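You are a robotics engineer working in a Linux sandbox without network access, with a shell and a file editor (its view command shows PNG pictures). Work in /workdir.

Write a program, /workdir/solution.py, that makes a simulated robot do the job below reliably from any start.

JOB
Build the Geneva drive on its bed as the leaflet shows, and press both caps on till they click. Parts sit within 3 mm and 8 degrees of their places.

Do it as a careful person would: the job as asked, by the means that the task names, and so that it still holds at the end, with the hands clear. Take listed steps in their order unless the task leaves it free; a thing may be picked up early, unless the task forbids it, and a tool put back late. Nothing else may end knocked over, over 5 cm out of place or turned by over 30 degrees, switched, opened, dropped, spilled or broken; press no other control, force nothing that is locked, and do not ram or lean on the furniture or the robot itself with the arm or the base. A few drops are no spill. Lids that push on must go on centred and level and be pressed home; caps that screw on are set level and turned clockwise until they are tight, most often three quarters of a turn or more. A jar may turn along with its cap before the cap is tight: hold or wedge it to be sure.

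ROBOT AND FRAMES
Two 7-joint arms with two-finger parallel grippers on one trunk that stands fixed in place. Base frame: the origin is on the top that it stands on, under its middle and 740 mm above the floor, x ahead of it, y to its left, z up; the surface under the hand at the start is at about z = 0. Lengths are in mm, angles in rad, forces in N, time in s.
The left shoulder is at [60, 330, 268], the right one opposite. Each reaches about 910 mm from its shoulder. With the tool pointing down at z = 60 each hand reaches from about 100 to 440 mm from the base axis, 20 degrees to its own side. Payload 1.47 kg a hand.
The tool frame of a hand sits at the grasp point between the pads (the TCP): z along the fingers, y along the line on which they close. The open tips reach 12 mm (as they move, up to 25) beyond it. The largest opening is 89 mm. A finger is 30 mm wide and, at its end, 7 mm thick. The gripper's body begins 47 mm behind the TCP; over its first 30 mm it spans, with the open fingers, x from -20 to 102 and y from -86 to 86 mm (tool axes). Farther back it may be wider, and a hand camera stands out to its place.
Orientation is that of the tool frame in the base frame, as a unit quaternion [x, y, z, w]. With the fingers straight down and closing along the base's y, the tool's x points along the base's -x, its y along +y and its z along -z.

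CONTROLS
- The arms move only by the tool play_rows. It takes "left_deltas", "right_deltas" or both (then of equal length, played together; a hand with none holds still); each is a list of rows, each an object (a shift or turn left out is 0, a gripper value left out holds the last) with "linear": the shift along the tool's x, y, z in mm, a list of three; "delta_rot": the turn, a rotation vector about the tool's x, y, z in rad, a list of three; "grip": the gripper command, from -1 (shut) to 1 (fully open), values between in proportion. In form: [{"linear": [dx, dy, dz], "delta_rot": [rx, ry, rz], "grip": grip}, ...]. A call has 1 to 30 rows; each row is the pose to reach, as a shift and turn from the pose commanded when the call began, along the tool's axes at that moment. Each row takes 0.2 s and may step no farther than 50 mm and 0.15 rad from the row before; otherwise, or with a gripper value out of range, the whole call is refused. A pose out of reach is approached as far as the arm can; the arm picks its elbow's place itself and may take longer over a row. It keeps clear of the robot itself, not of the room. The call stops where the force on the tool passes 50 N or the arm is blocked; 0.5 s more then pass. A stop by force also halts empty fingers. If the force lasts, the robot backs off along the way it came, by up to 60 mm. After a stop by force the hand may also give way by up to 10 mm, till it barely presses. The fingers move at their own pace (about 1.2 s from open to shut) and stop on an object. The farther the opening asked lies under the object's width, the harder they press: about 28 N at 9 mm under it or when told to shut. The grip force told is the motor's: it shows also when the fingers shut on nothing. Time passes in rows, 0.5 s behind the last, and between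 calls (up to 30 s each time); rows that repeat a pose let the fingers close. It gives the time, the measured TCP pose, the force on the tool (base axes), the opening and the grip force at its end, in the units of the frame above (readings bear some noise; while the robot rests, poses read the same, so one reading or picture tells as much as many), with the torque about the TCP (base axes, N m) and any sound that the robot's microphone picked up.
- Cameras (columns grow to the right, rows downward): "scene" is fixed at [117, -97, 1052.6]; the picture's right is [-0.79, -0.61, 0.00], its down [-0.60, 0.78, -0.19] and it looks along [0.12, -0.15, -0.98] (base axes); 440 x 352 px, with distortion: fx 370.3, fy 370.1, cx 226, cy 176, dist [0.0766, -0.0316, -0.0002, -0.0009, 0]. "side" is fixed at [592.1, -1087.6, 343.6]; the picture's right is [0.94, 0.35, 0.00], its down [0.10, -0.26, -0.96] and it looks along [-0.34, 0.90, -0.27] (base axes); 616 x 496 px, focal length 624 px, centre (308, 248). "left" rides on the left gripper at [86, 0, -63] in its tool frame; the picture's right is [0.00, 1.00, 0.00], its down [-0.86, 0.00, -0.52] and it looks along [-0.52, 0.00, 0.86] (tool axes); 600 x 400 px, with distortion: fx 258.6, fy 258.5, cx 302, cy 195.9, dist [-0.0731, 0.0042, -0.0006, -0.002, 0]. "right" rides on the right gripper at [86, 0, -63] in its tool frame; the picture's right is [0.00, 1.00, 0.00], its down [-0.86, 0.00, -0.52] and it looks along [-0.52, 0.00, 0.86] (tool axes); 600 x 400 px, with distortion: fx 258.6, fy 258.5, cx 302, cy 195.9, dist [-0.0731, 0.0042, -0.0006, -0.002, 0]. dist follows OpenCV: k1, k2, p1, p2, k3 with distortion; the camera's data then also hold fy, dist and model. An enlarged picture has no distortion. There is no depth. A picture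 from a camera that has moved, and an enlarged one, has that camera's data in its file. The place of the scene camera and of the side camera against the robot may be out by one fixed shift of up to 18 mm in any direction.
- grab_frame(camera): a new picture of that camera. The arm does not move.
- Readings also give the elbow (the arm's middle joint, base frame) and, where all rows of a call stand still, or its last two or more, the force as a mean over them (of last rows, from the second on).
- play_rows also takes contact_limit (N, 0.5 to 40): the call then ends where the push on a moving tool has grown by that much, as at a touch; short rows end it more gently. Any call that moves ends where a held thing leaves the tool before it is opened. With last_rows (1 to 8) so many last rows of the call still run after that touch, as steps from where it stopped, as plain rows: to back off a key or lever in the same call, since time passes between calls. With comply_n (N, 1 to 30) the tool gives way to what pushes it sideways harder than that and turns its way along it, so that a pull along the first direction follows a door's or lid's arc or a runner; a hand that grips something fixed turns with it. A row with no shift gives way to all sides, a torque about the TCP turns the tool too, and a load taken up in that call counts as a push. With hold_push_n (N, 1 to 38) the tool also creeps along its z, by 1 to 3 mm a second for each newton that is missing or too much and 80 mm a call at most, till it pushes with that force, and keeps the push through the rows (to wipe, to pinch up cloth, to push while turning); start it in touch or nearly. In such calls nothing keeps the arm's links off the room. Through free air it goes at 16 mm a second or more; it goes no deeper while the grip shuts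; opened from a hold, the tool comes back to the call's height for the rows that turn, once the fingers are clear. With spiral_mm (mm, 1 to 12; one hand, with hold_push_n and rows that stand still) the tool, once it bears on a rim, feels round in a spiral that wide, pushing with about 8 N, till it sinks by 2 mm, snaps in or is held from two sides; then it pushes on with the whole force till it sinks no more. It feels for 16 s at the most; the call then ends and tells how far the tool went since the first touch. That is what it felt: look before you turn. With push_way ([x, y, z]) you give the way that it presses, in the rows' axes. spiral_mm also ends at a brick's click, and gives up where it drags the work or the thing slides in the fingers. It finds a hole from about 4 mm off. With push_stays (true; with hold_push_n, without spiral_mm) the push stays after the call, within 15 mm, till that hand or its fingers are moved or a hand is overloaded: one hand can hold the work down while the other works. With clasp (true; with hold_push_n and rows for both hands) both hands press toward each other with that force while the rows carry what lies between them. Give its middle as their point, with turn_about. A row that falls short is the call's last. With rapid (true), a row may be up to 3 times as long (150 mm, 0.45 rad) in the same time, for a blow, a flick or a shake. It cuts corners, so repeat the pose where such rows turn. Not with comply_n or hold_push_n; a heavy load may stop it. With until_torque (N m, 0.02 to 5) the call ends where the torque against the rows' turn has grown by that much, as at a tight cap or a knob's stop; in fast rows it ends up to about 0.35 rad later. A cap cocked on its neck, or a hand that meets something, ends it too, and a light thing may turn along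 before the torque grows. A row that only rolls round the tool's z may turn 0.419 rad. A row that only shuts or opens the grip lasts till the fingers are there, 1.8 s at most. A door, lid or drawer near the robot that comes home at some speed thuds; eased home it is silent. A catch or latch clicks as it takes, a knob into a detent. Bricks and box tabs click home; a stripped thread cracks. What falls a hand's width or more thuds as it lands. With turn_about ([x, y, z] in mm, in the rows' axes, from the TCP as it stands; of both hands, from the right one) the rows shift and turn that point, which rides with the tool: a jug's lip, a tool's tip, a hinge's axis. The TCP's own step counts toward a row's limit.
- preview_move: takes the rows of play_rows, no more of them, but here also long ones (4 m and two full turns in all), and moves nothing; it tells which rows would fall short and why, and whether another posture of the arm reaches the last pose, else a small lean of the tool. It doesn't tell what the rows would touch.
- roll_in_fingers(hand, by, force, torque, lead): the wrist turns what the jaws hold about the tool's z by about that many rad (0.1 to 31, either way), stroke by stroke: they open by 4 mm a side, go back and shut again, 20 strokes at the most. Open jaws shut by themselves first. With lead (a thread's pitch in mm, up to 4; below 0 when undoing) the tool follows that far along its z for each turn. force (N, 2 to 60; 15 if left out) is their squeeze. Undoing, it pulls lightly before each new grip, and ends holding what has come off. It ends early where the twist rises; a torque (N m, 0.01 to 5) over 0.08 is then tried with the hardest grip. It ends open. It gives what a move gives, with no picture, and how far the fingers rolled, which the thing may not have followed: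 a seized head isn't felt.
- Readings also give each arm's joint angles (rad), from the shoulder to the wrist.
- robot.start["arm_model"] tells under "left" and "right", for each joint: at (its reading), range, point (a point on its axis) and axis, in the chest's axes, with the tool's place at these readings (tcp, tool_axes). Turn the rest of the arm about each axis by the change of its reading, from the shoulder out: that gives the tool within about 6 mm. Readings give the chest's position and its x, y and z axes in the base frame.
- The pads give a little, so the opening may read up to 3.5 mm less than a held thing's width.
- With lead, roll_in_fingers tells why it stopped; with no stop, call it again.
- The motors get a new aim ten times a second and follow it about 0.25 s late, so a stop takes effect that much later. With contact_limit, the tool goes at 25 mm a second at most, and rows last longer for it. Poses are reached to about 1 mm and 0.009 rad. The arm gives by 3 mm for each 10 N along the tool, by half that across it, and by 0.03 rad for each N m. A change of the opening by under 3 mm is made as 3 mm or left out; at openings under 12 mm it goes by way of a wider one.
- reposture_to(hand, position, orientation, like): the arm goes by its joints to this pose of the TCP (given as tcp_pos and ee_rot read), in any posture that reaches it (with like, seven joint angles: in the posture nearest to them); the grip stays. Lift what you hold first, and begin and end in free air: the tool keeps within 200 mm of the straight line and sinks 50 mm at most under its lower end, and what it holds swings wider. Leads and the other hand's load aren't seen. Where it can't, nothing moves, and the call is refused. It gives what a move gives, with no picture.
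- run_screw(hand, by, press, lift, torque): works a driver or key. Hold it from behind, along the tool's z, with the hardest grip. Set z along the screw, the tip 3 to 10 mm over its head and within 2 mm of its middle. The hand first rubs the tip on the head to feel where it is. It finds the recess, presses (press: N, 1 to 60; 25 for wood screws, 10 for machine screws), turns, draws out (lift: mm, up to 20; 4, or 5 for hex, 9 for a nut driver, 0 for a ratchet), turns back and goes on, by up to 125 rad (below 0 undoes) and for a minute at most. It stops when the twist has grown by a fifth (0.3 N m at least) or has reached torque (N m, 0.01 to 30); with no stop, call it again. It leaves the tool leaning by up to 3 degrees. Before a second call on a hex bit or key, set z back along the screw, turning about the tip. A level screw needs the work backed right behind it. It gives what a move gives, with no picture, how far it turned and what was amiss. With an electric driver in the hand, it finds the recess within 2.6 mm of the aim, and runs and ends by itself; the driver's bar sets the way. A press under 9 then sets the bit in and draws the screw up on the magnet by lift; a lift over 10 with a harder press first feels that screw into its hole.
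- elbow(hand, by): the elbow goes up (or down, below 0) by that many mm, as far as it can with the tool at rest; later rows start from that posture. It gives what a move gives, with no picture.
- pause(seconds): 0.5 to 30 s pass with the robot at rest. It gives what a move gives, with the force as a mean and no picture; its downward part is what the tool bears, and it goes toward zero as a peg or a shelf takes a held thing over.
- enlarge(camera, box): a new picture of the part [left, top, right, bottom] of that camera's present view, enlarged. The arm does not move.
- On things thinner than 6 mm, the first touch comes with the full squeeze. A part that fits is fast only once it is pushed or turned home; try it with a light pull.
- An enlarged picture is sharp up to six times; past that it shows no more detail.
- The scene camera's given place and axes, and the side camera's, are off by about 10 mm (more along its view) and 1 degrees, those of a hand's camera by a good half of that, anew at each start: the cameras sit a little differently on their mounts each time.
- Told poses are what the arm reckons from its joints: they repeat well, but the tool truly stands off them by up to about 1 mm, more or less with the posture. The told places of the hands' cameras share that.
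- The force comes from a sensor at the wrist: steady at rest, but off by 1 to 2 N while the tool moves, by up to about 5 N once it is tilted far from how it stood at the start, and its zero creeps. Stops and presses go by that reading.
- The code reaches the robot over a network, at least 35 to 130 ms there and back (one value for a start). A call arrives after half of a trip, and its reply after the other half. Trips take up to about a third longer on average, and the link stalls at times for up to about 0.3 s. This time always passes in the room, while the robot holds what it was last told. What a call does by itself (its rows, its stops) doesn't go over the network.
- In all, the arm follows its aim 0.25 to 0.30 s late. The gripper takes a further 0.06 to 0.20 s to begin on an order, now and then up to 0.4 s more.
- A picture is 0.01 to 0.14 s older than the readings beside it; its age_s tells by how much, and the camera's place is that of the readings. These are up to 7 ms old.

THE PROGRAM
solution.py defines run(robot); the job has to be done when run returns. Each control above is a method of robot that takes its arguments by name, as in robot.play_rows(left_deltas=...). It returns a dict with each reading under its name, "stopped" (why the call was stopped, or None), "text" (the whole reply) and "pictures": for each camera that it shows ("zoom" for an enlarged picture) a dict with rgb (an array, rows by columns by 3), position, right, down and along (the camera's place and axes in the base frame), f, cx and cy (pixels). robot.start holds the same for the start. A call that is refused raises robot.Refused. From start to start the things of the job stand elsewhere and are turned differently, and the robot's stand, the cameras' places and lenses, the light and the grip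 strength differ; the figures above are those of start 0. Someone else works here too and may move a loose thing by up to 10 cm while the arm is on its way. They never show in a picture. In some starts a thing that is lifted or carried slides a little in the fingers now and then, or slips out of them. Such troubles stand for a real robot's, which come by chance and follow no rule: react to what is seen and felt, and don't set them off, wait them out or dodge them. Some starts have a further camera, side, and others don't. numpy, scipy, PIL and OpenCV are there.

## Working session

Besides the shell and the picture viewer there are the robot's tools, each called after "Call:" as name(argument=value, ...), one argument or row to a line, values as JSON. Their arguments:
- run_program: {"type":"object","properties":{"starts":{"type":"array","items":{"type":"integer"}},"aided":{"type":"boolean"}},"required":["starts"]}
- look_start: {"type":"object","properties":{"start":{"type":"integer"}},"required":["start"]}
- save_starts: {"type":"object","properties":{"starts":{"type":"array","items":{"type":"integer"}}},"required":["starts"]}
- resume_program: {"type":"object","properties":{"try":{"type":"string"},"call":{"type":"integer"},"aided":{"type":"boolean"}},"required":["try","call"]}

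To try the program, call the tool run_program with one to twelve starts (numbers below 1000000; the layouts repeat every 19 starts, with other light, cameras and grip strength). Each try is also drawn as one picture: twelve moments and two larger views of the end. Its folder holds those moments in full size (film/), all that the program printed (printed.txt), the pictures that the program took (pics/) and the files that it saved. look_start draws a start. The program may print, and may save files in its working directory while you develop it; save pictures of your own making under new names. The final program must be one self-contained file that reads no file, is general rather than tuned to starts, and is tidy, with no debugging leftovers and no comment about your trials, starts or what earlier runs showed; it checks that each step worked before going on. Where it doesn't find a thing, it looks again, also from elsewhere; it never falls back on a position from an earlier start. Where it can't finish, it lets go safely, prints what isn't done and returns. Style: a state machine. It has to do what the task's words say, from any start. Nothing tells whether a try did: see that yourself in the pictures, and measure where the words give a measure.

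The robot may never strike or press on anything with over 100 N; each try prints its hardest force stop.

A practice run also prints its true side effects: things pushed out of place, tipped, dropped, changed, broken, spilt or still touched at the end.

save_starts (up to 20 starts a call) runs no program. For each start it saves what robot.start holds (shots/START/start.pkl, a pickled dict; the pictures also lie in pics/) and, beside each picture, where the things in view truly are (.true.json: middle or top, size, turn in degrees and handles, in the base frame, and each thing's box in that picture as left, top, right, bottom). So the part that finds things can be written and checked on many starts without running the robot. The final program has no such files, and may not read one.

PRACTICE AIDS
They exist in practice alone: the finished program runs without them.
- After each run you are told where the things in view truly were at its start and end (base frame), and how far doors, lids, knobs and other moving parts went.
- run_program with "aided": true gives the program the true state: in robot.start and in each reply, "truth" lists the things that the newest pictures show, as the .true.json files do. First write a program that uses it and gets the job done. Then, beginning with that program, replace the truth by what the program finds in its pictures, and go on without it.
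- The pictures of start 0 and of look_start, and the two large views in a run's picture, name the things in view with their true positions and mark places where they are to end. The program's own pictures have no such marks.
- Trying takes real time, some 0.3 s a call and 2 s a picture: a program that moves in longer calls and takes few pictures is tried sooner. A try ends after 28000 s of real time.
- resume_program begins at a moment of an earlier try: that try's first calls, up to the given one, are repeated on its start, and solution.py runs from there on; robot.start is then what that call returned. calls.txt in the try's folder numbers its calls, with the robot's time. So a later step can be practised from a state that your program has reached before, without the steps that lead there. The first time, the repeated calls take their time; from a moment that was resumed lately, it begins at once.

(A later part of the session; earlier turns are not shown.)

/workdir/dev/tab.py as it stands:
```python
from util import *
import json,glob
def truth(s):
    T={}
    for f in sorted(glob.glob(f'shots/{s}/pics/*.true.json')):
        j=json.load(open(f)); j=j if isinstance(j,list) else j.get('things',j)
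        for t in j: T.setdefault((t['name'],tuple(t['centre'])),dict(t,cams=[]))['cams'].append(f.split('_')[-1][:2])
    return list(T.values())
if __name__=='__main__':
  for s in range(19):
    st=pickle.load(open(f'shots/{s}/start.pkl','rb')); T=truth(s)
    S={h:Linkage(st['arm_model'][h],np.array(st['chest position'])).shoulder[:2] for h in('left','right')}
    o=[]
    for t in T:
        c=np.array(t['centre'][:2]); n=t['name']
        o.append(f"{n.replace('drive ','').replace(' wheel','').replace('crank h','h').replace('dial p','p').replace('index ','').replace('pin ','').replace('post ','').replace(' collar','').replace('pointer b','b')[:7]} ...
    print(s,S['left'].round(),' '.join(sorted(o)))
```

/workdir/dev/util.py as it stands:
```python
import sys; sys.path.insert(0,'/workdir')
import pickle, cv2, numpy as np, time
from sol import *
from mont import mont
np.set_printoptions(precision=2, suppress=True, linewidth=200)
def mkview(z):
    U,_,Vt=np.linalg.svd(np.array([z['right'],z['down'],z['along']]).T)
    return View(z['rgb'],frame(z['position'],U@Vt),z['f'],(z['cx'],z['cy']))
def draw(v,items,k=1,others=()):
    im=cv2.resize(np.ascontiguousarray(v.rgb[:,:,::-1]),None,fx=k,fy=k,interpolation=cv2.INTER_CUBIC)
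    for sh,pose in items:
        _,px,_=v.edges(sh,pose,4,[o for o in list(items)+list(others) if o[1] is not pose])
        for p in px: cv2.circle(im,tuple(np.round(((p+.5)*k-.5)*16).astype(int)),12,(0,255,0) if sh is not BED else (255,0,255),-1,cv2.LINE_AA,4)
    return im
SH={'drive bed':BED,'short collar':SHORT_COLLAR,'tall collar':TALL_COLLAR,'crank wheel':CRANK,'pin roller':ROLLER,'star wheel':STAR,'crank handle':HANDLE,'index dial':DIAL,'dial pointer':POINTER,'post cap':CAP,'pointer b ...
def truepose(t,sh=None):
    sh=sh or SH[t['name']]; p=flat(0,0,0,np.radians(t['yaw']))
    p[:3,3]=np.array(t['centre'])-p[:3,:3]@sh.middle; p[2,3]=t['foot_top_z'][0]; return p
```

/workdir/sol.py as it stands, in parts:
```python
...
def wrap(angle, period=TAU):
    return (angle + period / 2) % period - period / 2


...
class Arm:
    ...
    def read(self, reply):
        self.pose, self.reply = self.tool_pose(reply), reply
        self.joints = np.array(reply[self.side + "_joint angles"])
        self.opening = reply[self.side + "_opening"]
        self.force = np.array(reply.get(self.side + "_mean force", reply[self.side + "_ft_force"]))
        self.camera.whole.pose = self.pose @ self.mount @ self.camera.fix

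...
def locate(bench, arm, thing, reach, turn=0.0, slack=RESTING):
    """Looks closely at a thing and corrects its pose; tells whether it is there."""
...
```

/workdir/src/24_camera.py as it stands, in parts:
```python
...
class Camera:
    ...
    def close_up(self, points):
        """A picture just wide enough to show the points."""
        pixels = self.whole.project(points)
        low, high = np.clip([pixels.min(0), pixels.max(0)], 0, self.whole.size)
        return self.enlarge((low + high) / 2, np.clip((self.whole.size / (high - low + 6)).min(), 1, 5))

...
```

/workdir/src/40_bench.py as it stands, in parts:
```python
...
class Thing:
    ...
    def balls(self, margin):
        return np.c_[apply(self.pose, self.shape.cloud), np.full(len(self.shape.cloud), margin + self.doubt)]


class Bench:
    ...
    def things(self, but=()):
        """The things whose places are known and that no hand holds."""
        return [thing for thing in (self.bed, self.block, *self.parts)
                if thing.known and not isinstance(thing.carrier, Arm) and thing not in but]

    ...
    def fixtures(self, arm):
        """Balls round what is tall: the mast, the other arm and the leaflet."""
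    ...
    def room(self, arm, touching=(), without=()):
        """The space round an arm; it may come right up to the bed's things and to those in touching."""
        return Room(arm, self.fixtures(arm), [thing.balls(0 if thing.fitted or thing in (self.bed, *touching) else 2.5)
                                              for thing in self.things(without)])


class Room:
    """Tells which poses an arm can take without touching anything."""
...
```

```bash
cd /workdir; cat src/50_look.py src/60_build.py; cat dev/wrap.py; cat dbuild.sh build.sh
```

```text
# ------------------------------------------------------------------ looking

RESTING = (4, 4, 0.4, 0.003, 0.003, 0.1)
FREE = (10, 10, 10, 0.04, 0.04, 0.06)


def screens(bench, arm, thing):
    """What may hide a thing from an arm's camera."""
    near = [other for other in (bench.bed, bench.block, *bench.parts)
            if other.known and other is not thing and norm(other.middle - thing.middle) < other.shape.radius + thing.shape.radius + 60]
    return [(fingers_shape(round(arm.opening)), arm.pose)] + [(other.shape, other.pose) for other in near]


def surroundings(thing, reach):
    corners = apply(thing.pose, thing.shape.corners)
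    return np.vstack([corners + step for step in reach * np.array([(1, 0, 0), (-1, 0, 0), (0, 1, 0), (0, -1, 0)])])


def match(view, kind, pose, others, reach, turn, slack=RESTING):
    """The best fit of a part within reach mm and turn rad of a pose, as (score, pose)."""
    turns = np.arange(-1, 1.01, 0.06 / turn) * min(turn, kind.period / 2) if turn and kind.period else [0]
    starts = sweep(view, kind.shape, [pose @ flat(yaw=yaw) for yaw in turns], reach, others, 55) if reach else [(0, pose)]
    fits = []
    for _, start in starts[:3]:
        pose = refine([view], kind.shape, start, slack, others, 8)
        score, count = support(view, kind.shape, pose, others)
        fits.append((score * min(count / 30, 1), pose))
    return max(fits, key=lambda fit: fit[0])


def locate(bench, arm, thing, reach, turn=0.0, slack=RESTING):
    """Looks closely at a thing and corrects its pose; tells whether it is there."""
    view = arm.camera.close_up(surroundings(thing, reach + 6))
    score, pose = match(view, thing.kind, thing.pose, screens(bench, arm, thing), reach, turn, slack)
    if score > 0.45:
        thing.put(pose, thing.carrier)
    return score > 0.45


def take_stock(bench, view, wanted, doubt):
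    """Searches a wide picture for those of the wanted things whose places aren't known."""
    robot = [MAST] + [arm.balls(arm.joints) for arm in bench.arms]
    chart = Chart(view, np.vstack(robot))
    for arm in bench.arms:
        for prism in fingers_shape(round(arm.opening)).prisms:
            chart.cover(Shape(prism), arm.pose)
    if not bench.leaflet.known or bench.leaflet.doubt > doubt:
        score, pose = chart.leaflet()
        if score > 1.1:
            bench.leaflet.put(pose, doubt=doubt + 4)
    if bench.leaflet.known:
        chart.cover(LEAFLET, bench.leaflet.pose @ LEAFLET_LEAN)
    for thing in bench.things():
        chart.cover(thing.shape, thing.pose)
    for thing in sorted(wanted, key=lambda thing: SEARCH_ORDER.index(thing.kind)):
        for score, pose in [] if thing.known else chart.candidates(thing.kind):
            if score > 0.53 and all(norm(pose[:3, 3] - place) > 20 for place in thing.mistaken):
                thing.put(pose, doubt=doubt)
                chart.cover(thing.shape, pose)
                if thing.kind is POINTER_KIND:
                    bench.block.put(shifted(pose, (0, 0, -thing.kind.rest)), doubt=doubt)
                    chart.cover(BLOCK, bench.block.pose)
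                break


def align_scene(bench, camera, view):
    """Corrects the scene camera's place by the bed, whose pose is known well; tells whether that worked."""
    others = [(thing.shape, thing.pose) for thing in bench.parts if thing.fitted]
    score, pose = match(view, BED_KIND, bench.bed.pose, others, 60, 0.06, (15, 15, 12, 0.015, 0.015, 0.03))
    if score < 0.45:
        return False
    step = inv(view.pose) @ bench.bed.pose @ inv(pose) @ view.pose
    view.pose, camera.fix = view.pose @ step, camera.fix @ step
    return True


def fit_mount(sightings, bed):
    """From pairs of a told camera place and the bed's pose before that camera: the camera's fix, the bed, the misfit."""
    marks = np.vstack([np.c_[rectangle(200, 120), np.full(4, 15)], [(CRANK_POST, 0, 76), (STAR_POST, 0, 76)]])

    def unpack(figures):
        return frame(figures[:3], spin(figures[3:6])), bed @ flat(figures[6], figures[7], 0, figures[8])

    def misfit(figures):
        fix, place = unpack(figures)
        errors = [apply(told @ fix @ seen, marks) - apply(place, marks) for told, seen in sightings]
        return np.r_[np.ravel(errors), figures[:3] / 20, figures[3:6] * 10]

    result = least_squares(misfit, np.zeros(9), x_scale=[1, 1, 1, 0.005, 0.005, 0.005, 1, 1, 0.005])
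    return *unpack(result.x), np.abs(result.fun[:-6]).max()


def viewpoints(arm, target, turn, distances):
    """Tool poses from which the camera looks at a point, the most upright first."""
    bearing = arm.linkage.polar(frame(target))[0]
    for (tilt, share), distance in product(((0, 1), (0, 0.6), (0.4, 0.6), (0.8, 0.4), (1.1, 0.2)), distances):
        axes = pointing_down(bearing + share * turn, tilt)
        yield frame(target - axes @ apply(arm.mount, (0, 0, distance)), axes)


# ------------------------------------------------------------------ the job


class State(Enum):
    SURVEY, SEARCH, CHOOSE, CALIBRATE, APPROACH, GRASP, CARRY, INSERT, RELEASE, PRESS, CHECK, RECOVER, FINISH, END = range(14)


class Trouble(Exception):
    """A step didn't work."""


class Builder:
    """The state machine; each state is the method of its name, and returns the next."""

    def __init__(self, robot):
        self.robot = robot
        self.arms = [Arm(robot, "right"), Arm(robot, "left")]
        self.scene, self.scene_aligned = Camera(robot, "scene"), False
        self.bench = Bench(self.arms)
        self.arm = self.part = self.plan = self.lookouts = None
        self.troubles = Counter()

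    def run(self):
        state = State.SURVEY
        while state is not State.END:
            try:
                state = getattr(self, state.name.lower())()
            except (Trouble, self.robot.Refused) as trouble:
                print(f"{state.name.lower()}: {trouble}")
                self.troubles[self.part] += 1
                state = State.END if state is State.FINISH else State.RECOVER

    # ---- moving about

    @property
    def held(self):
        return self.part if self.part and isinstance(self.part.carrier, Arm) else None

    def stow(self, arm):
        """Folds an arm away at its own side."""
        if arm.stowed:
            return
        if self.bench.leaflet.known:
            self.travel(arm, arm.rest, WIDEST)
        else:
            above = arm.polar()
            above[1:3] = min(above[1], 520), 420
            arm.play(arm.swing(above, arm.linkage.polar(arm.rest)), WIDEST)
        arm.repose(arm.rest, STOWED)
        arm.stowed = True

    def travel(self, arm, goal, opening=None):
        """Takes an arm to a pose by a clear way, with the other arm stowed."""
        if arm.stowed:
            for other in self.arms:
                self.stow(other)
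            arm.repose(arm.rest, arm.linkage.posture(arm.rest))
            arm.stowed, self.arm = False, arm
        for _ in range(3):
            poses = self.bench.room(arm).route(goal, opening or arm.opening, self.held)
            if poses is None:
                raise Trouble("no clear way")
            arrived = arm.play(poses, opening)
            if arm.reply["stopped"]:
                raise Trouble(arm.reply["stopped"])
            arm.raise_elbow(not arrived)
            if arrived:
                return
        raise Trouble("the arm falls short")

    def face(self, arm, target, turn, distances):
        """Brings an arm's camera to look at a point; tells whether there is a place to do so from."""
        room = self.bench.room(arm)
        for pose in viewpoints(arm, target, turn, distances):
            if pose[2, 3] > self.bench.cruise + 30 and room.gap(pose, WIDEST) > 15 and room.reaches(pose, 12):
                self.travel(arm, pose, WIDEST)
                return True
        return False

    # ---- finding things

    def wanted(self):
        """The things to look for now: first the bed, then the parts."""
        things = self.bench.parts if self.bench.bed.known and any(arm.calibrated for arm in self.arms) else [self.bench.bed]
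        return [thing for thing in things if not thing.known]

    def survey(self):
        for arm in self.arms:
            self.stow(arm)
        view, bed = self.scene.panorama(), self.bench.bed
        if not self.scene_aligned and bed.known and not bed.doubt:
            self.scene_aligned = align_scene(self.bench, self.scene, view)
        take_stock(self.bench, view, self.wanted(), 4 if self.scene_aligned else 35)
        self.lookouts = product(((0, 330), (1.2, 330), (0.5, 600), (-0.7, 400), (1.9, 250)), self.arms)
        return State.SEARCH if self.wanted() else State.CHOOSE

    def search(self):
        """Looks for what is missing from one more place, with a hand's camera."""
        for (bearing, distance), arm in self.lookouts:
            bearing *= -np.sign(arm.linkage.shoulder[1])
            target = arm.linkage.from_polar(np.r_[bearing, distance, 0, 0, 0, 0, 0])[:3, 3]
            if self.face(arm, target, 0, (520,)):
                take_stock(self.bench, arm.camera.panorama(2), self.wanted(), 4 if arm.calibrated else 25)
                return State.SEARCH if self.wanted() else State.CHOOSE
        print("not found:", ", ".join(thing.kind.name for thing in self.wanted()))
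        return State.CHOOSE if self.bench.bed.known and self.next_part().known else State.FINISH

    def calibrate(self):
        """Learns where the arm's camera truly sits, from three looks at the bed."""
        arm, bed, sightings = self.arm, self.bench.bed, []
        for turn in (-1.3, 0, 1.3):
            if self.face(arm, bed.middle, turn, (260, 330, 400)):
                view = arm.camera.close_up(surroundings(bed, 15 + bed.doubt))
                score, pose = match(view, BED_KIND, bed.pose, screens(self.bench, arm, bed), 25 + bed.doubt, 0.06, FREE)
                if score < 0.45:
                    return self.lose(bed)
                sightings.append((view.pose @ inv(arm.camera.fix), inv(view.pose) @ pose))
                bed.put(flat(*pose[:2, 3], 0, yaw_of(pose)), doubt=10)
        if len(sightings) < 2:
            raise Trouble("no place to see the bed from")
        fix, place, misfit = fit_mount(sightings, bed.pose)
        if misfit > 2.5:
            raise Trouble("the looks at the bed disagree")
        arm.camera.fix, arm.calibrated = fix, True
        bed.put(place)
        return State.SURVEY if self.part is None else State.CHOOSE

    def lose(self, thing):
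        self.troubles[self.part] += 1
        thing.forget()
        return State.SURVEY

    # ---- fitting one part

    def next_part(self):
        return next((part for part in self.bench.parts if not part.fitted), None)

    def choose(self):
        bench = self.bench
        if not any(arm.calibrated for arm in self.arms):
            self.arm = min(self.arms, key=lambda arm: norm(arm.linkage.shoulder - bench.bed.middle))
            return State.CALIBRATE
        self.part = part = self.next_part()
        if part is None or self.troubles[part] > 6:
            return State.FINISH
        if not part.known:
            return State.SURVEY
        self.plan = plan_move(bench, part, twins(part.kind, part.home), sorted(self.arms, key=lambda arm: arm is not self.arm))
        if self.plan is None:
            raise Trouble(f"no way to take the {part.kind.name} to its place")
        self.arm = self.plan.arm
        return State.APPROACH if self.arm.calibrated else State.CALIBRATE

    def above_part(self):
        return drawn_back(self.part.pose @ self.plan.grasp, self.bench.cruise - self.part.pose[2, 3])

    def approach(self):
        """Goes over the part and looks at it; plans anew if it isn't as was thought."""
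        arm, part, bench = self.arm, self.part, self.bench
        self.travel(arm, self.above_part(), WIDEST)
        before, reach = part.pose, 14 + part.doubt
        view, others = arm.camera.close_up(surroundings(part, reach + 6)), screens(bench, arm, part)
        rivals = [other for other in bench.parts if other is part or {other.kind, part.kind} == {SHORT_KIND, TALL_KIND} and not other.fitted]
        fits = {rival: match(view, rival.kind, before, others, reach, np.pi if part.doubt else 0.12) for rival in rivals}
        found = max(fits, key=lambda rival: fits[rival][0])
        if fits[found][0] < 0.45:
            return self.lose(part)
        if found is not part:
            part.local, part.doubt = found.local, found.doubt
        found.put(fits[found][1])
        if found is not part:
            return State.CHOOSE
        if part.kind is POINTER_KIND:
            bench.block.put(shifted(part.pose, (0, 0, -part.kind.rest)))
        turn = yaw_of(part.pose) - yaw_of(before)
        if norm(part.middle - apply(before, part.shape.middle)) > 10 or abs(wrap(turn, part.kind.period or 1e-9)) > 0.12:
            return State.CHOOSE
        part.put(part.pose @ flat(yaw=wrap(turn, part.kind.period or 1e-9) - turn))
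        return State.GRASP

    def grasp(self):
        arm, part, grip = self.arm, self.part, self.plan.grip
        tool = part.pose @ self.plan.grasp
        arm.play(straight(arm.pose, self.above_part()), grip.width + PLAY)
        low = shifted(tool, (0, 0, 18))
        if not arm.play(straight(arm.pose, low, 20) + straight(low, tool, 6), contact_limit=5):
            raise Trouble("the hand met something on its way down")
        if not locate(self.bench, arm, part, 6):
            arm.move(drawn_back(tool, self.bench.cruise), 20)
            return self.lose(part)
        tool = part.pose @ self.plan.grasp
        arm.move(frame(tool[:3, 3], arm.pose[:3, :3]), 3)
        arm.grip(grip.width - 10)
        if not arm.holds(grip.width):
            raise Trouble(f"the jaws closed to {arm.opening:.0f} mm")
        rise = self.bench.cruise - part.pose[2, 3]
        part.put(part.pose, arm)
        part.local[1, 3] -= apply(part.local, (grip.x, 0, grip.low))[1]
        low = shifted(arm.pose, (0, 0, 18))
        arm.play(straight(arm.pose, low, 6) + straight(low, drawn_back(arm.pose, rise), 20))
        return State.CARRY

    def tool_for(self, pose, rise=0.0):
        """Where the tool has to be for the held part to stand that far above a pose."""
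        return shifted(pose, (0, 0, rise)) @ inv(self.part.local)

    def goal(self):
        """The held part's home, turned the way that is nearest to the plan."""
        home, period = self.part.home, self.part.kind.period
        turn = yaw_of(self.plan.goal) - yaw_of(home)
        return home @ flat(yaw=turn - (wrap(turn, period) if period else 0))

    def carry(self):
        """Takes the part over its place, and looks at both."""
        arm, part, bench = self.arm, self.part, self.bench
        if not arm.holds(self.plan.grip.width):
            raise Trouble(f"the {part.kind.name} is not in the hand")
        self.travel(arm, self.tool_for(self.goal(), bench.cruise + 10 - part.home[2, 3]))
        if not locate(bench, arm, bench.bed, 8, slack=(4, 4, 0.7, 0.003, 0.003, 0.02)):
            raise Trouble("the bed is not where it was")
        if part.base is not bench.bed:
            locate(bench, arm, part.base, 0, slack=(0.4, 0.4, 0.3, 0.003, 0.003, 0.05))
        locate(bench, arm, part, 0, slack=(0.7, 0.7, 2, 0.01, 0.01, 0.02))
        return State.INSERT

    def insert(self):
        arm, part = self.arm, self.part
        goal = self.goal()
        arm.move(self.tool_for(goal, self.bench.cruise - goal[2, 3]), 20)
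        arm.move(self.tool_for(goal, part.depth + 6), 15, contact_limit=5)
        arm.move(self.tool_for(goal, 0), 10, contact_limit=5) and arm.move(self.tool_for(goal, -3), 1, contact_limit=3)
        if part.pose[2, 3] - goal[2, 3] > (8 if part.kind is CAP_KIND else 1.5):
            raise Trouble(f"the {part.kind.name} stops {part.pose[2, 3] - goal[2, 3]:.1f} mm short")
        return State.RELEASE

    def release(self):
        arm, part = self.arm, self.part
        pose = part.pose
        arm.grip(self.plan.grip.width + PLAY)
        part.put(self.goal() if part.kind is not CAP_KIND else shifted(self.goal(), (0, 0, pose[2, 3] - part.home[2, 3])), part.base)
        arm.lift(self.bench.cruise - part.home[2, 3], step=15)
        return State.PRESS if part.kind is CAP_KIND else State.CHECK

    def press(self):
        arm, part = self.arm, self.part
        arm.grip(0)
        top = apply(part.pose, (0, 0, 15))
        axes = pointing_down(yaw_of(arm.pose))
        tool = frame(top - axes @ (0, 0, tip_reach(0)), axes)
        arm.move(shifted(tool, (0, 0, 8)), 15)
        arm.move(shifted(tool, (0, 0, -4)), 2, contact_limit=3)
        for push in (10, 20, 30, 38):
            arm.play([arm.pose] * 8, hold_push_n=push)
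        arm.lift(35, step=15)
        part.put(self.goal(), part.base)
        return State.CHECK

    def check(self):
        arm, part = self.arm, self.part
        arm.grip(WIDEST)
        locate(self.bench, arm, self.bench.bed, 0, slack=(2, 2, 0.7, 0.003, 0.003, 0.02))
        if not locate(self.bench, arm, part, 0, slack=(0.5, 0.5, 2, 0.005, 0.005, 0.05)):
            raise Trouble(f"the {part.kind.name} is not seen in its place")
        part.put(part.seat @ flat(yaw=yaw_of(part.local)), None)
        part.carrier, part.fitted = part.base, True
        return State.CHOOSE

    def recover(self):
        return State.END

    def finish(self):
        for arm in self.arms:
            self.stow(arm)
        return State.END


def run(robot):
    Builder(robot).run()


# ======== dev wrapper
import pickle, time, traceback
np.set_printoptions(precision=1, suppress=True, linewidth=250)
LOG = open("log.txt", "w"); SHOTS = []; CTX = dict(clock=0, call=0, truth=None, state="", B=None, n=0)
def log(*a): print(f"{CTX['clock']:6.1f} #{CTX['call']}", *a, file=LOG, flush=True)
NM = {'bed':'drive bed','star wheel':'star wheel','crank wheel':'crank wheel','dial':'index dial','handle':'crank handle','pointer':'dial pointer','tall collar':'tall collar','short collar':'short collar','cap':'post cap','roller':'pin roller'}
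KNOWN = ("clock", "text", "pictures", "stopped", "truth", "chest position", "chest axes")
class Spy:
    def __init__(s, r): s._r = r; s.start = r.start; s.Refused = r.Refused
    def __getattr__(s, name):
        f = getattr(s._r, name)
        def call(**k):
            r = f(**k); CTX["call"] += 1; CTX["clock"] = r.get("clock", CTX["clock"])
            if r.get("truth"): CTX["truth"] = r["truth"]
            if name == "enlarge": return r
            h = k.get("hand") or ("left" if "left_deltas" in k else "right" if "right_deltas" in k else CTX["B"].arm.side)
            rows = k.get(h + "_deltas", [])
            extra = {a: b for a, b in r.items() if a not in KNOWN and not a.startswith(("left_", "right_"))}
            opts = {a: b for a, b in k.items() if "deltas" not in a and a not in ("hand", "position", "orientation", "like")}
            g = lambda key: np.array(r.get(h + key, []))
            log("  ", name[:4], h[0], len(rows), np.array(rows[-1]["linear"]) if rows else "", opts or "", "p", g("_tcp_pos"), "F", g("_mean force") if h + "_mean force" in r else g("_ft_force"), "T", g("_ft_torque") * 100, "o", g("_opening"), r.get("stopped") or "", extra or "")
            return r
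        return call
def truth_err(kind, pose):
    T = [t for t in CTX["truth"] or [] if t["name"] == NM.get(kind.name)]
    if not T: return ""
    m = apply(pose, kind.shape.middle); t = min(T, key=lambda t: norm(m - t["centre"]))
    dy = np.degrees(wrap(yaw_of(pose) - np.radians(t["yaw"]) - np.pi * (kind in (CRANK_KIND, HANDLE_KIND)), kind.period)) if kind.period else 0
    return f"err {m - t['centre']} {dy:.1f} tilt {t['tilt']}"
_match = match
def match(view, kind, pose, others, *a, **k):
    t = time.process_time(); sc, p = _match(view, kind, pose, others, *a, **k); CTX["n"] += 1
    log(f"  fit{CTX['n']} {kind.name} {sc:.2f} n={support(view, kind.shape, p, others)[1]} moved", apply(p, kind.shape.middle) - apply(pose, kind.shape.middle), np.degrees(rotvec(p @ inv(pose))), truth_err(kind, p), f"{time.process_time() - t:.1f}s")
    im = np.ascontiguousarray(np.clip(view.rgb, 0, 255).astype(np.uint8)[:, :, ::-1]); raw = cv2.imencode(".png", im)[1]
    for q in view.edges(kind.shape, p, 6, others)[1]: cv2.circle(im, tuple(np.round(q * 16).astype(int)), 14, (0, 255, 0), -1, cv2.LINE_AA, 4)
    cv2.putText(im, f"{CTX['n']} {CTX['state']} {kind.name} {sc:.2f}", (5, 22), 0, 0.75, (255, 255, 0), 2); cv2.imwrite(f"fit{CTX['n']:03d}.jpg", im)
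    B = CTX["B"]
    pickle.dump(dict(raw=raw, cam=view.pose, f=view.f, centre=view.centre, kind=kind.name, start=pose, pose=p, args=a, kw=k, state=CTX["state"], truth=CTX["truth"], tool=B.arm.pose if B.arm else None, opening=B.arm.opening if B.arm else None,
                     others=[(next((n for n, v in globals().items() if v is s and n.isupper()), "FINGERS"), at) for s, at in others]), open(f"fit{CTX['n']:03d}.pkl", "wb"))
    return sc, p
_fit_mount = fit_mount
def fit_mount(*a):
    r = _fit_mount(*a); log("  mount", r[0][:3, 3], np.degrees(rotvec(r[0])), "misfit %.2f" % r[2], truth_err(BED_KIND, r[1])); return r
_take_stock = take_stock
def take_stock(bench, view, wanted, doubt):
    _take_stock(bench, view, wanted, doubt); CTX["n"] += 1; cv2.imwrite(f"fit{CTX['n']:03d}.jpg", np.clip(view.rgb, 0, 255).astype(np.uint8)[:, :, ::-1])
    log(f"  stock{CTX['n']}", "; ".join(t.kind.name + " " + (truth_err(t.kind, t.pose)[4:-7] or str(t.middle) if t.known else "MISSING") for t in wanted))
def traced(name):
    f = getattr(Builder, name)
    def g(self):
        CTX["state"] = name; CTX["B"] = self
        extra = ""
        if name == "approach": extra = f"{self.plan.arm.side} pick {self.plan.arm.linkage.polar(self.part.pose @ self.plan.grasp)[[1, 3, 5]] * (1, 57.3, 57.3)} place {self.plan.arm.linkage.polar(self.plan.goal @ self.plan.grasp)[[1, 3]] * (1, 57.3)}"
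        log(name.upper(), self.part.kind.name if self.part else "", extra)
        try: return f(self)
        except Exception as e: log("!!", type(e).__name__, e); raise
    setattr(Builder, name, g)
for s in State:
    if s is not State.END: traced(s.name.lower())
_run = run
def run(robot):
    CTX["truth"] = robot.start.get("truth"); _run(Spy(robot)); log("END", time.process_time())
#!/bin/sh
cd /workdir; ./build.sh; cat sol.py dev/wrap.py > solution.py; python3 -m pyflakes sol.py 2>/dev/null; python3 -c "import sol"
#!/bin/sh
cd /workdir; cat src/*.py > solution.py; cp solution.py sol.py
```

```bash
cd /workdir; cat mont.py | head -30; cat > dev/m.py <<'E'
# montage: python3 dev/m.py rundir n1 n2 ... -> v/m.jpg
import sys, cv2, numpy as np, glob
d = sys.argv[1]
if not d.startswith('runs'): d = glob.glob(f'runs/{d}*')[0]
ims = [cv2.resize(cv2.imread(f'{d}/fit{int(n):03d}.jpg'), (600, 400)) for n in sys.argv[2:]]
c = 2 if len(ims) <= 4 else 3
while len(ims) % c: ims.append(np.zeros_like(ims[0]))
cv2.imwrite('v/m.jpg', np.vstack([np.hstack(ims[i:i + c]) for i in range(0, len(ims), c)]))
E
python3 dev/m.py 011 7 9 10 11 15 19 20 21 22; cat dev/pl.py
```

```text
import pickle, numpy as np, cv2
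def mont(ims, cols, w, h):
    rows=(len(ims)+cols-1)//cols
    M=np.zeros((rows*h,cols*w,3),np.uint8)
    for i,im in enumerate(ims):
        s=min(w/im.shape[1],h/im.shape[0])
        im=cv2.resize(im,None,fx=s,fy=s,interpolation=cv2.INTER_AREA if s<1 else cv2.INTER_CUBIC)[:h,:w]
        M[(i//cols)*h:(i//cols)*h+im.shape[0],(i%cols)*w:(i%cols)*w+im.shape[1]]=im
    return M
if __name__=='__main__':
  for cam,w,h,cols in (('scene',440,352,4),('side',440,352,4)):
    for part,rg in (('a',range(0,10)),('b',range(10,19))):
        ims=[]
        for s in rg:
            st=pickle.load(open(f'shots/{s}/start.pkl','rb'))
            im=np.ascontiguousarray(st['pictures'][cam]['rgb'][:,:,::-1]); cv2.putText(im,str(s),(5,25),0,0.9,(0,255,255),2); ims.append(im)
        cv2.imwrite(f'v/{cam}_{part}.png',mont(ims,cols,w,h))
from util import *
from tab import truth
import sys
class FR:
    def __init__(s,st): s.start=st
NM={'bed':'drive bed','star wheel':'star wheel','crank wheel':'crank wheel','dial':'index dial','handle':'crank handle','pointer':'dial pointer','tall collar':'tall collar','short collar':'short collar','cap':'post cap','roller':'pin roller'}
def mypose(t,kind):
    p=flat(0,0,0,np.radians(t['yaw'])+np.pi*(kind in(CRANK_KIND,HANDLE_KIND))); p[:3,3]=np.array(t['centre'])-p[:3,:3]@kind.shape.middle; p[2,3]=kind.rest; return p
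def setup(s):
    r=FR(pickle.load(open(f'shots/{s}/start.pkl','rb'))); arms=[Arm(r,h) for h in('right','left')]; B=Bench(arms); T=truth(s)
    for th in [B.bed]+B.parts:
        t=[t for t in T if t['name']==NM[th.kind.name]][0]; T.remove(t); th.put(mypose(t,th.kind))
    B.block.put(shifted(B.parts[7].pose,(0,0,-8)))
    t=min([t for t in T if t['name']=='leaflet'],key=lambda t:norm(t['centre'])); B.leaflet.put(flat(*t['centre'][:2],0,np.radians(t['yaw']))@flat(0,-96),doubt=4)
    return B,arms
if __name__=='__main__':
  for s in map(int,sys.argv[1:]):
    B,arms=setup(s); o=[]; t0=time.time()
    for p in B.parts:
        pl=plan_move(B,p,twins(p.kind,p.home),arms)
        if pl is None: o.append(p.kind.name[:5]+':NONE')
        else:
            a=pl.arm; tilt=np.degrees(a.linkage.polar(p.pose@pl.grasp)[5])
            h1=drawn_back(p.pose@pl.grasp,B.cruise-p.pose[2,3]); h2=shifted(pl.goal@pl.grasp,(0,0,B.cruise-pl.goal[2,3]))
            a.pose=a.rest; a.joints=STOWED; r1=B.room(a).route(h1,89)
            a.pose=h1; a.joints=a.linkage.posture(h1); p.put(h1@inv(pl.grasp),a); r2=B.room(a).route(h2,pl.grip.width,p)
            o.append(f"{p.kind.name[:5]}:{a.side[0]}{tilt:.0f}/{pl.merit:.0f}"+('k' if pl.grip.x else '')+('' if r1 else '!1')+('!2' if not r2 else f'^{max(q[2,3] for q in r2):.0f}' if max(q[2,3] for q in r2)>max(h1[2,3],h2[2,3])+1 else ''))
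        p.put(p.home,p.base); p.fitted=True
    print(s,' '.join(x for x in o if ':r0/1' not in x or '!' in x or '^' in x),f'{time.time()-t0:.0f}s',flush=True)
```

View /workdir/v/m.jpg

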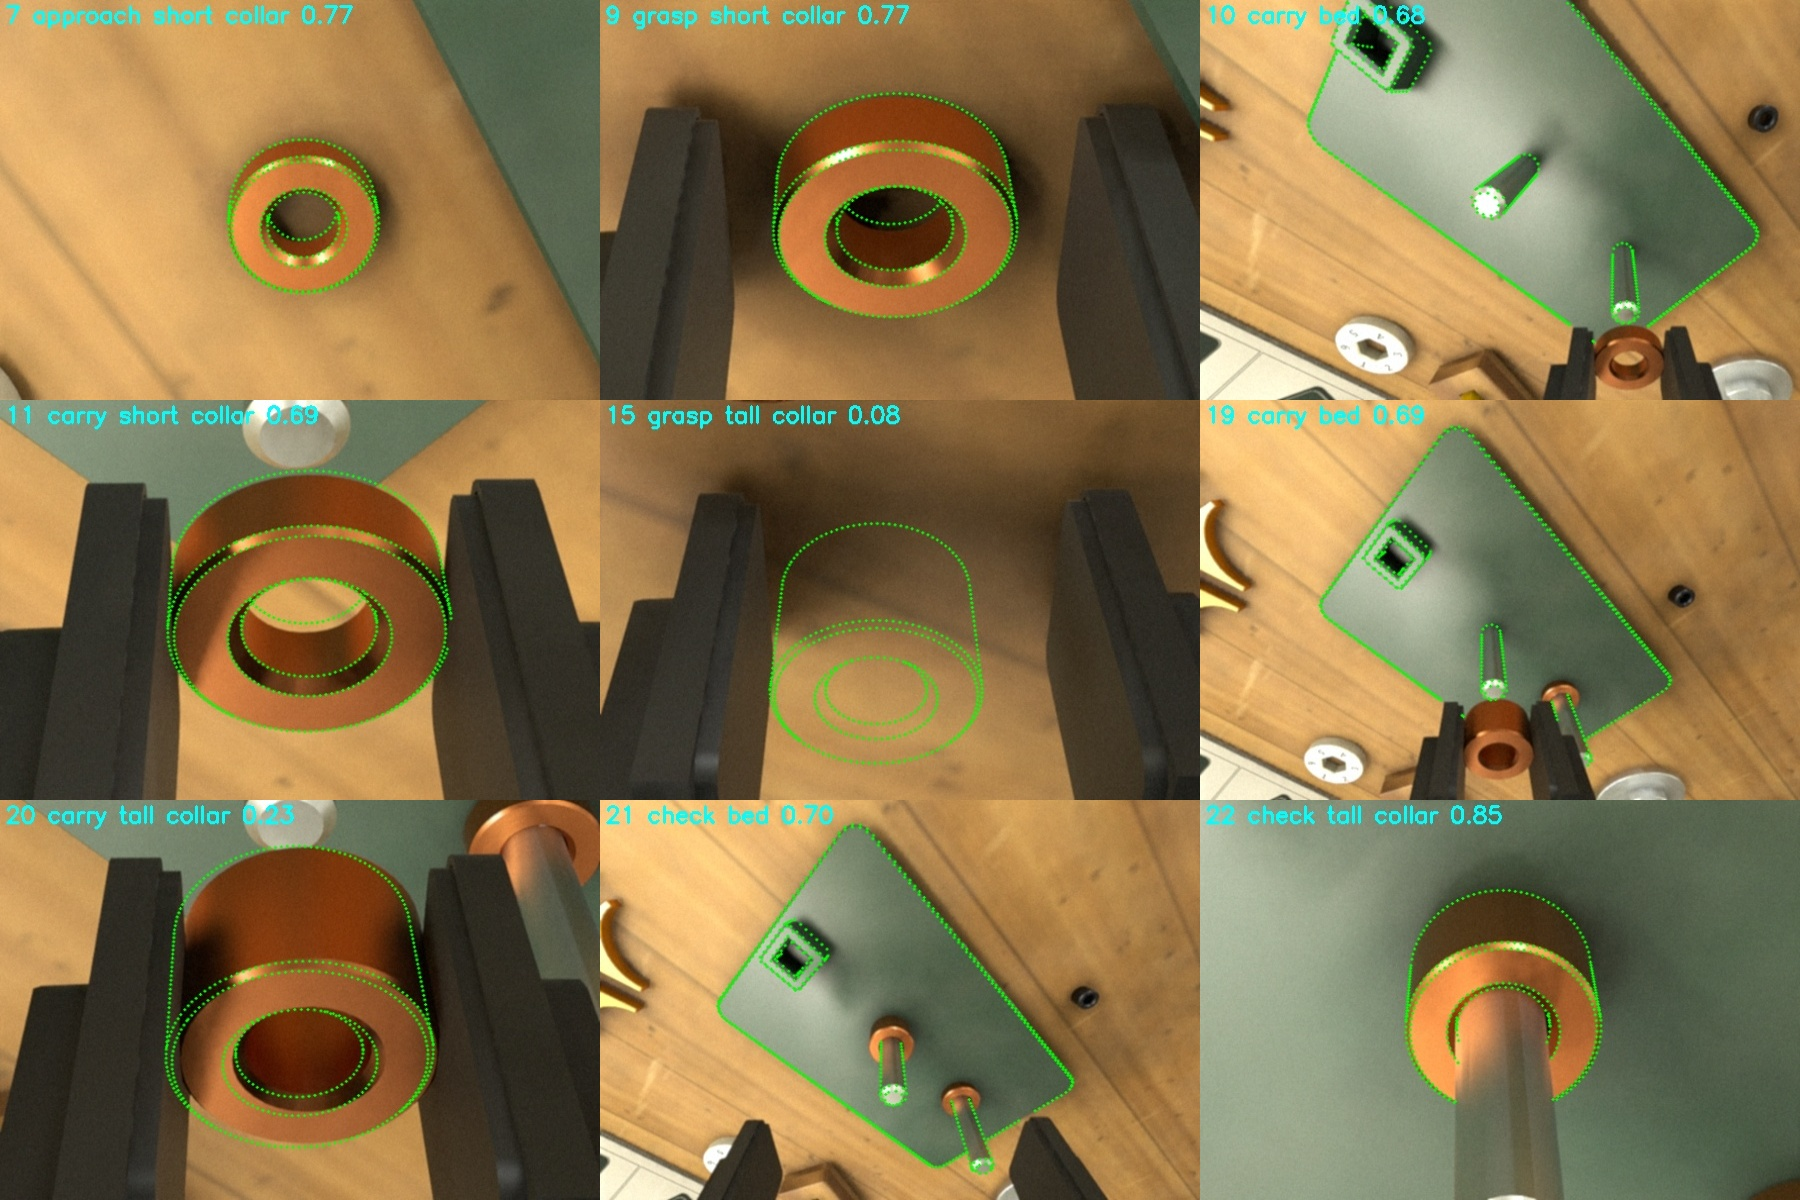

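```bash
cd /workdir; python3 - <<'E'
import re
def sub(f,a,b,n=1):
    s=open(f).read(); assert s.count(a)>=1,(f,a); open(f,'w').write(s.replace(a,b)) 
sub('src/40_bench.py','np.full(len(self.shape.cloud), margin + self.doubt)]','np.full(len(self.shape.cloud), margin)]')
sub('src/40_bench.py','''        return Room(arm, self.fixtures(arm), [thing.balls(0 if thing.fitted or thing in (self.bed, *touching) else 2.5)
                                              for thing in self.things(without)])''','''        exact = [thing for thing in self.things() if thing.fitted or thing in touching or thing is self.bed and not thing.doubt]
        return Room(arm, self.fixtures(arm), [thing.balls(0 if thing in exact else 2.5 + thing.doubt / 2)
                                              for thing in self.things(without)])''')
sub('src/24_camera.py','.min(), 1, 5))','.min(), 1, 3.5))')
sub('src/60_build.py','locate(bench, arm, part, 0, slack=(0.7','locate(bench, arm, part, 3, slack=(0.7')
sub('dev/wrap.py','not a.startswith(("left_", "right_"))','not a.startswith(("left_", "right_")) and "allow a turn" not in a')
E
cat > dev/ed.py <<'E'
def sub(f,a,b):
    s=open('/workdir/'+f).read(); assert s.count(a)==1,(f,s.count(a),a); open('/workdir/'+f,'w').write(s.replace(a,b))
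E
./dbuild.sh
```

```text
(no output)
```

Call:
run_program(
  starts=[18,9,0,10],
  aided=true,
)

```text
start 18: the program ran to its end; ended at 117 s after 71 calls; force stops 0; side effects: gd tall is still touched; picture: runs/012_start18/film.png
truly, at the start (base frame, mm): drive bed middle [400.0, 5.0, 38.0], turned 0.0 degrees; short collar middle [423.0, 104.0, 4.0], turned 113.0 degrees; tall collar middle [388.0, -164.0, 9.0], turned 96.0 degrees; crank wheel middle [175.0, 34.0, 22.0], turned 60.0 degrees; pin roller middle [346.0, -94.0, 5.0], turned 175.0 degrees; star wheel middle [602.0, 111.0, 17.0], turned 100.0 degrees; crank handle middle [364.0, -244.0, 20.0], turned 88.0 degrees; index dial middle [423.0, 195.0, 5.0], turned 94.0 degrees; dial pointer middle [328.0, 181.0, 34.0], turned -21.0 degrees; post cap middle [696.0, -31.0, 8.0], turned -65.0 degrees; post cap middle [581.0, -81.0, 8.0], turned 78.0 degrees; pointer block middle [327.0, 181.0, 11.0], turned -21.0 degrees; leaflet middle [433.0, 346.0, 133.0], turned -2.0 degrees
truly, at the end (base frame, mm): drive bed middle [400.0, 5.0, 38.0], turned 0.0 degrees; short collar middle [348.0, 5.0, 19.0], turned 113.0 degrees; tall collar middle [420.0, 4.0, 84.0], turned 113.0 degrees; crank wheel middle [175.0, 34.0, 22.0], turned 60.0 degrees; pin roller middle [346.0, -94.0, 5.0], turned 175.0 degrees; star wheel middle [602.0, 111.0, 17.0], turned 100.0 degrees; crank handle middle [364.0, -244.0, 20.0], turned 88.0 degrees; index dial middle [423.0, 195.0, 5.0], turned 94.0 degrees; dial pointer middle [328.0, 181.0, 34.0], turned -21.0 degrees; post cap middle [696.0, -31.0, 8.0], turned -65.0 degrees; post cap middle [581.0, -81.0, 8.0], turned 78.0 degrees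; pointer block middle [327.0, 181.0, 11.0], turned -21.0 degrees; leaflet middle [433.0, 346.0, 133.0], turned -2.0 degrees
insert: the tall collar stops 60.1 mm short

start 9: the program ran to its end; ended at 85 s after 51 calls; force stops 0; side effects: gd short is still touched; picture: runs/012_start9/film.png
truly, at the start (base frame, mm): drive bed middle [395.0, -155.0, 38.0], turned 38.0 degrees; short collar middle [260.0, -127.0, 4.0], turned 120.0 degrees; tall collar middle [597.0, -317.0, 9.0], turned 60.0 degrees; crank wheel middle [144.0, -83.0, 22.0], turned 101.0 degrees; pin roller middle [232.0, -226.0, 5.0], turned -89.0 degrees; star wheel middle [308.0, -394.0, 17.0], turned 65.0 degrees; crank handle middle [90.0, 115.0, 20.0], turned 73.0 degrees; index dial middle [513.0, -370.0, 5.0], turned 47.0 degrees; dial pointer middle [270.0, 20.0, 34.0], turned -33.0 degrees; post cap middle [433.0, -352.0, 8.0], turned -154.0 degrees; post cap middle [607.0, -483.0, 8.0], turned -145.0 degrees; leaflet middle [523.0, 46.0, 133.0], turned -46.0 degrees; pointer block middle [269.0, 21.0, 11.0], turned -33.0 degrees
truly, at the end (base frame, mm): drive bed middle [395.0, -155.0, 38.0], turned 38.0 degrees; short collar middle [355.0, -186.0, 77.0], turned 100.0 degrees; tall collar middle [597.0, -317.0, 9.0], turned 60.0 degrees; crank wheel middle [144.0, -83.0, 22.0], turned 101.0 degrees; pin roller middle [232.0, -226.0, 5.0], turned -89.0 degrees; star wheel middle [308.0, -394.0, 17.0], turned 65.0 degrees; crank handle middle [90.0, 115.0, 20.0], turned 73.0 degrees; index dial middle [513.0, -370.0, 5.0], turned 47.0 degrees; dial pointer middle [270.0, 20.0, 34.0], turned -33.0 degrees; post cap middle [433.0, -352.0, 8.0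], turned -154.0 degrees; post cap middle [607.0, -483.0, 8.0], turned -145.0 degrees; pointer block middle [269.0, 21.0, 11.0], turned -33.0 degrees; leaflet middle [523.0, 46.0, 133.0], turned -46.0 degrees
insert: the short collar stops 56.4 mm short

start 0: the program ran to its end; ended at 84 s after 53 calls; force stops 0; side effects: gd short is still touched; picture: runs/012_start0/film.png
truly, at the start (base frame, mm): drive bed middle [322.0, -333.0, 38.0], turned -125.0 degrees; short collar middle [166.0, 140.0, 4.0], turned 165.0 degrees; tall collar middle [447.0, -77.0, 9.0], turned -101.0 degrees; crank wheel middle [173.0, -5.0, 22.0], turned -137.0 degrees; pin roller middle [291.0, -170.0, 5.0], turned 36.0 degrees; star wheel middle [564.0, -427.0, 17.0], turned -37.0 degrees; crank handle middle [103.0, -174.0, 20.0], turned -180.0 degrees; index dial middle [454.0, -214.0, 5.0], turned 61.0 degrees; dial pointer middle [339.0, 2.0, 33.0], turned -29.0 degrees; post cap middle [541.0, -214.0, 8.0], turned -89.0 degrees; post cap middle [454.0, -599.0, 8.0], turned -78.0 degrees; leaflet middle [588.0, 12.0, 133.0], turned -46.0 degrees; pointer block middle [337.0, 3.0, 11.0], turned -29.0 degrees
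truly, at the end (base frame, mm): drive bed middle [322.0, -333.0, 38.0], turned -125.0 degrees; short collar middle [353.0, -290.0, 77.0], turned 102.0 degrees; tall collar middle [447.0, -77.0, 9.0], turned -101.0 degrees; crank wheel middle [173.0, -5.0, 22.0], turned -137.0 degrees; pin roller middle [291.0, -170.0, 5.0], turned 36.0 degrees; star wheel middle [564.0, -427.0, 17.0], turned -37.0 degrees; crank handle middle [103.0, -174.0, 20.0], turned -180.0 degrees; index dial middle [454.0, -214.0, 5.0], turned 61.0 degrees; dial pointer middle [339.0, 2.0, 33.0], turned -29.0 degrees; post cap middle [541.0, -214.0, 8.0], turned -89.0 degrees; post cap middle [454.0, -599.0, 8.0], turned -78.0 degrees; pointer block middle [337.0, 3.0, 11.0], turned -29.0 degrees; leaflet middle [588.0, 12.0, 133.0], turned -46.0 degrees
insert: the short collar stops 56.8 mm short

start 10: the program ran to its end; ended at 122 s after 71 calls; force stops 0; side effects: gd short is still touched; picture: runs/012_start10/film.png
truly, at the start (base frame, mm): drive bed middle [435.0, 172.0, 38.0], turned 70.0 degrees; short collar middle [600.0, 7.0, 4.0], turned -119.0 degrees; tall collar middle [275.0, 165.0, 9.0], turned -76.0 degrees; crank wheel middle [670.0, 187.0, 22.0], turned 83.0 degrees; pin roller middle [740.0, 43.0, 5.0], turned -39.0 degrees; star wheel middle [226.0, 17.0, 17.0], turned 175.0 degrees; crank handle middle [518.0, -35.0, 20.0], turned -93.0 degrees; index dial middle [408.0, -60.0, 5.0], turned 109.0 degrees; dial pointer middle [638.0, -63.0, 34.0], turned -167.0 degrees; post cap middle [223.0, 113.0, 8.0], turned -10.0 degrees; post cap middle [435.0, 2.0, 8.0], turned -62.0 degrees; leaflet middle [564.0, -280.0, 133.0], turned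 -179.0 degrees; pointer block middle [640.0, -62.0, 11.0], turned -167.0 degrees
truly, at the end (base frame, mm): drive bed middle [435.0, 172.0, 38.0], turned 70.0 degrees; short collar middle [418.0, 122.0, 77.0], turned -140.0 degrees; tall collar middle [275.0, 165.0, 9.0], turned -76.0 degrees; crank wheel middle [670.0, 187.0, 22.0], turned 83.0 degrees; pin roller middle [740.0, 43.0, 5.0], turned -39.0 degrees; star wheel middle [226.0, 17.0, 17.0], turned 175.0 degrees; crank handle middle [518.0, -35.0, 20.0], turned -93.0 degrees; index dial middle [408.0, -60.0, 5.0], turned 109.0 degrees; dial pointer middle [638.0, -63.0, 34.0], turned -167.0 degrees; post cap middle [223.0, 113.0, 8.0], turned -10.0 degrees; post cap middle [435.0, 2.0, 8.0], turned -62.0 degrees; pointer block middle [640.0, -62.0, 11.0], turned -167.0 degrees; leaflet middle [564.0, -280.0, 133.0], turned -179.0 degrees
insert: the short collar stops 58.1 mm short
```

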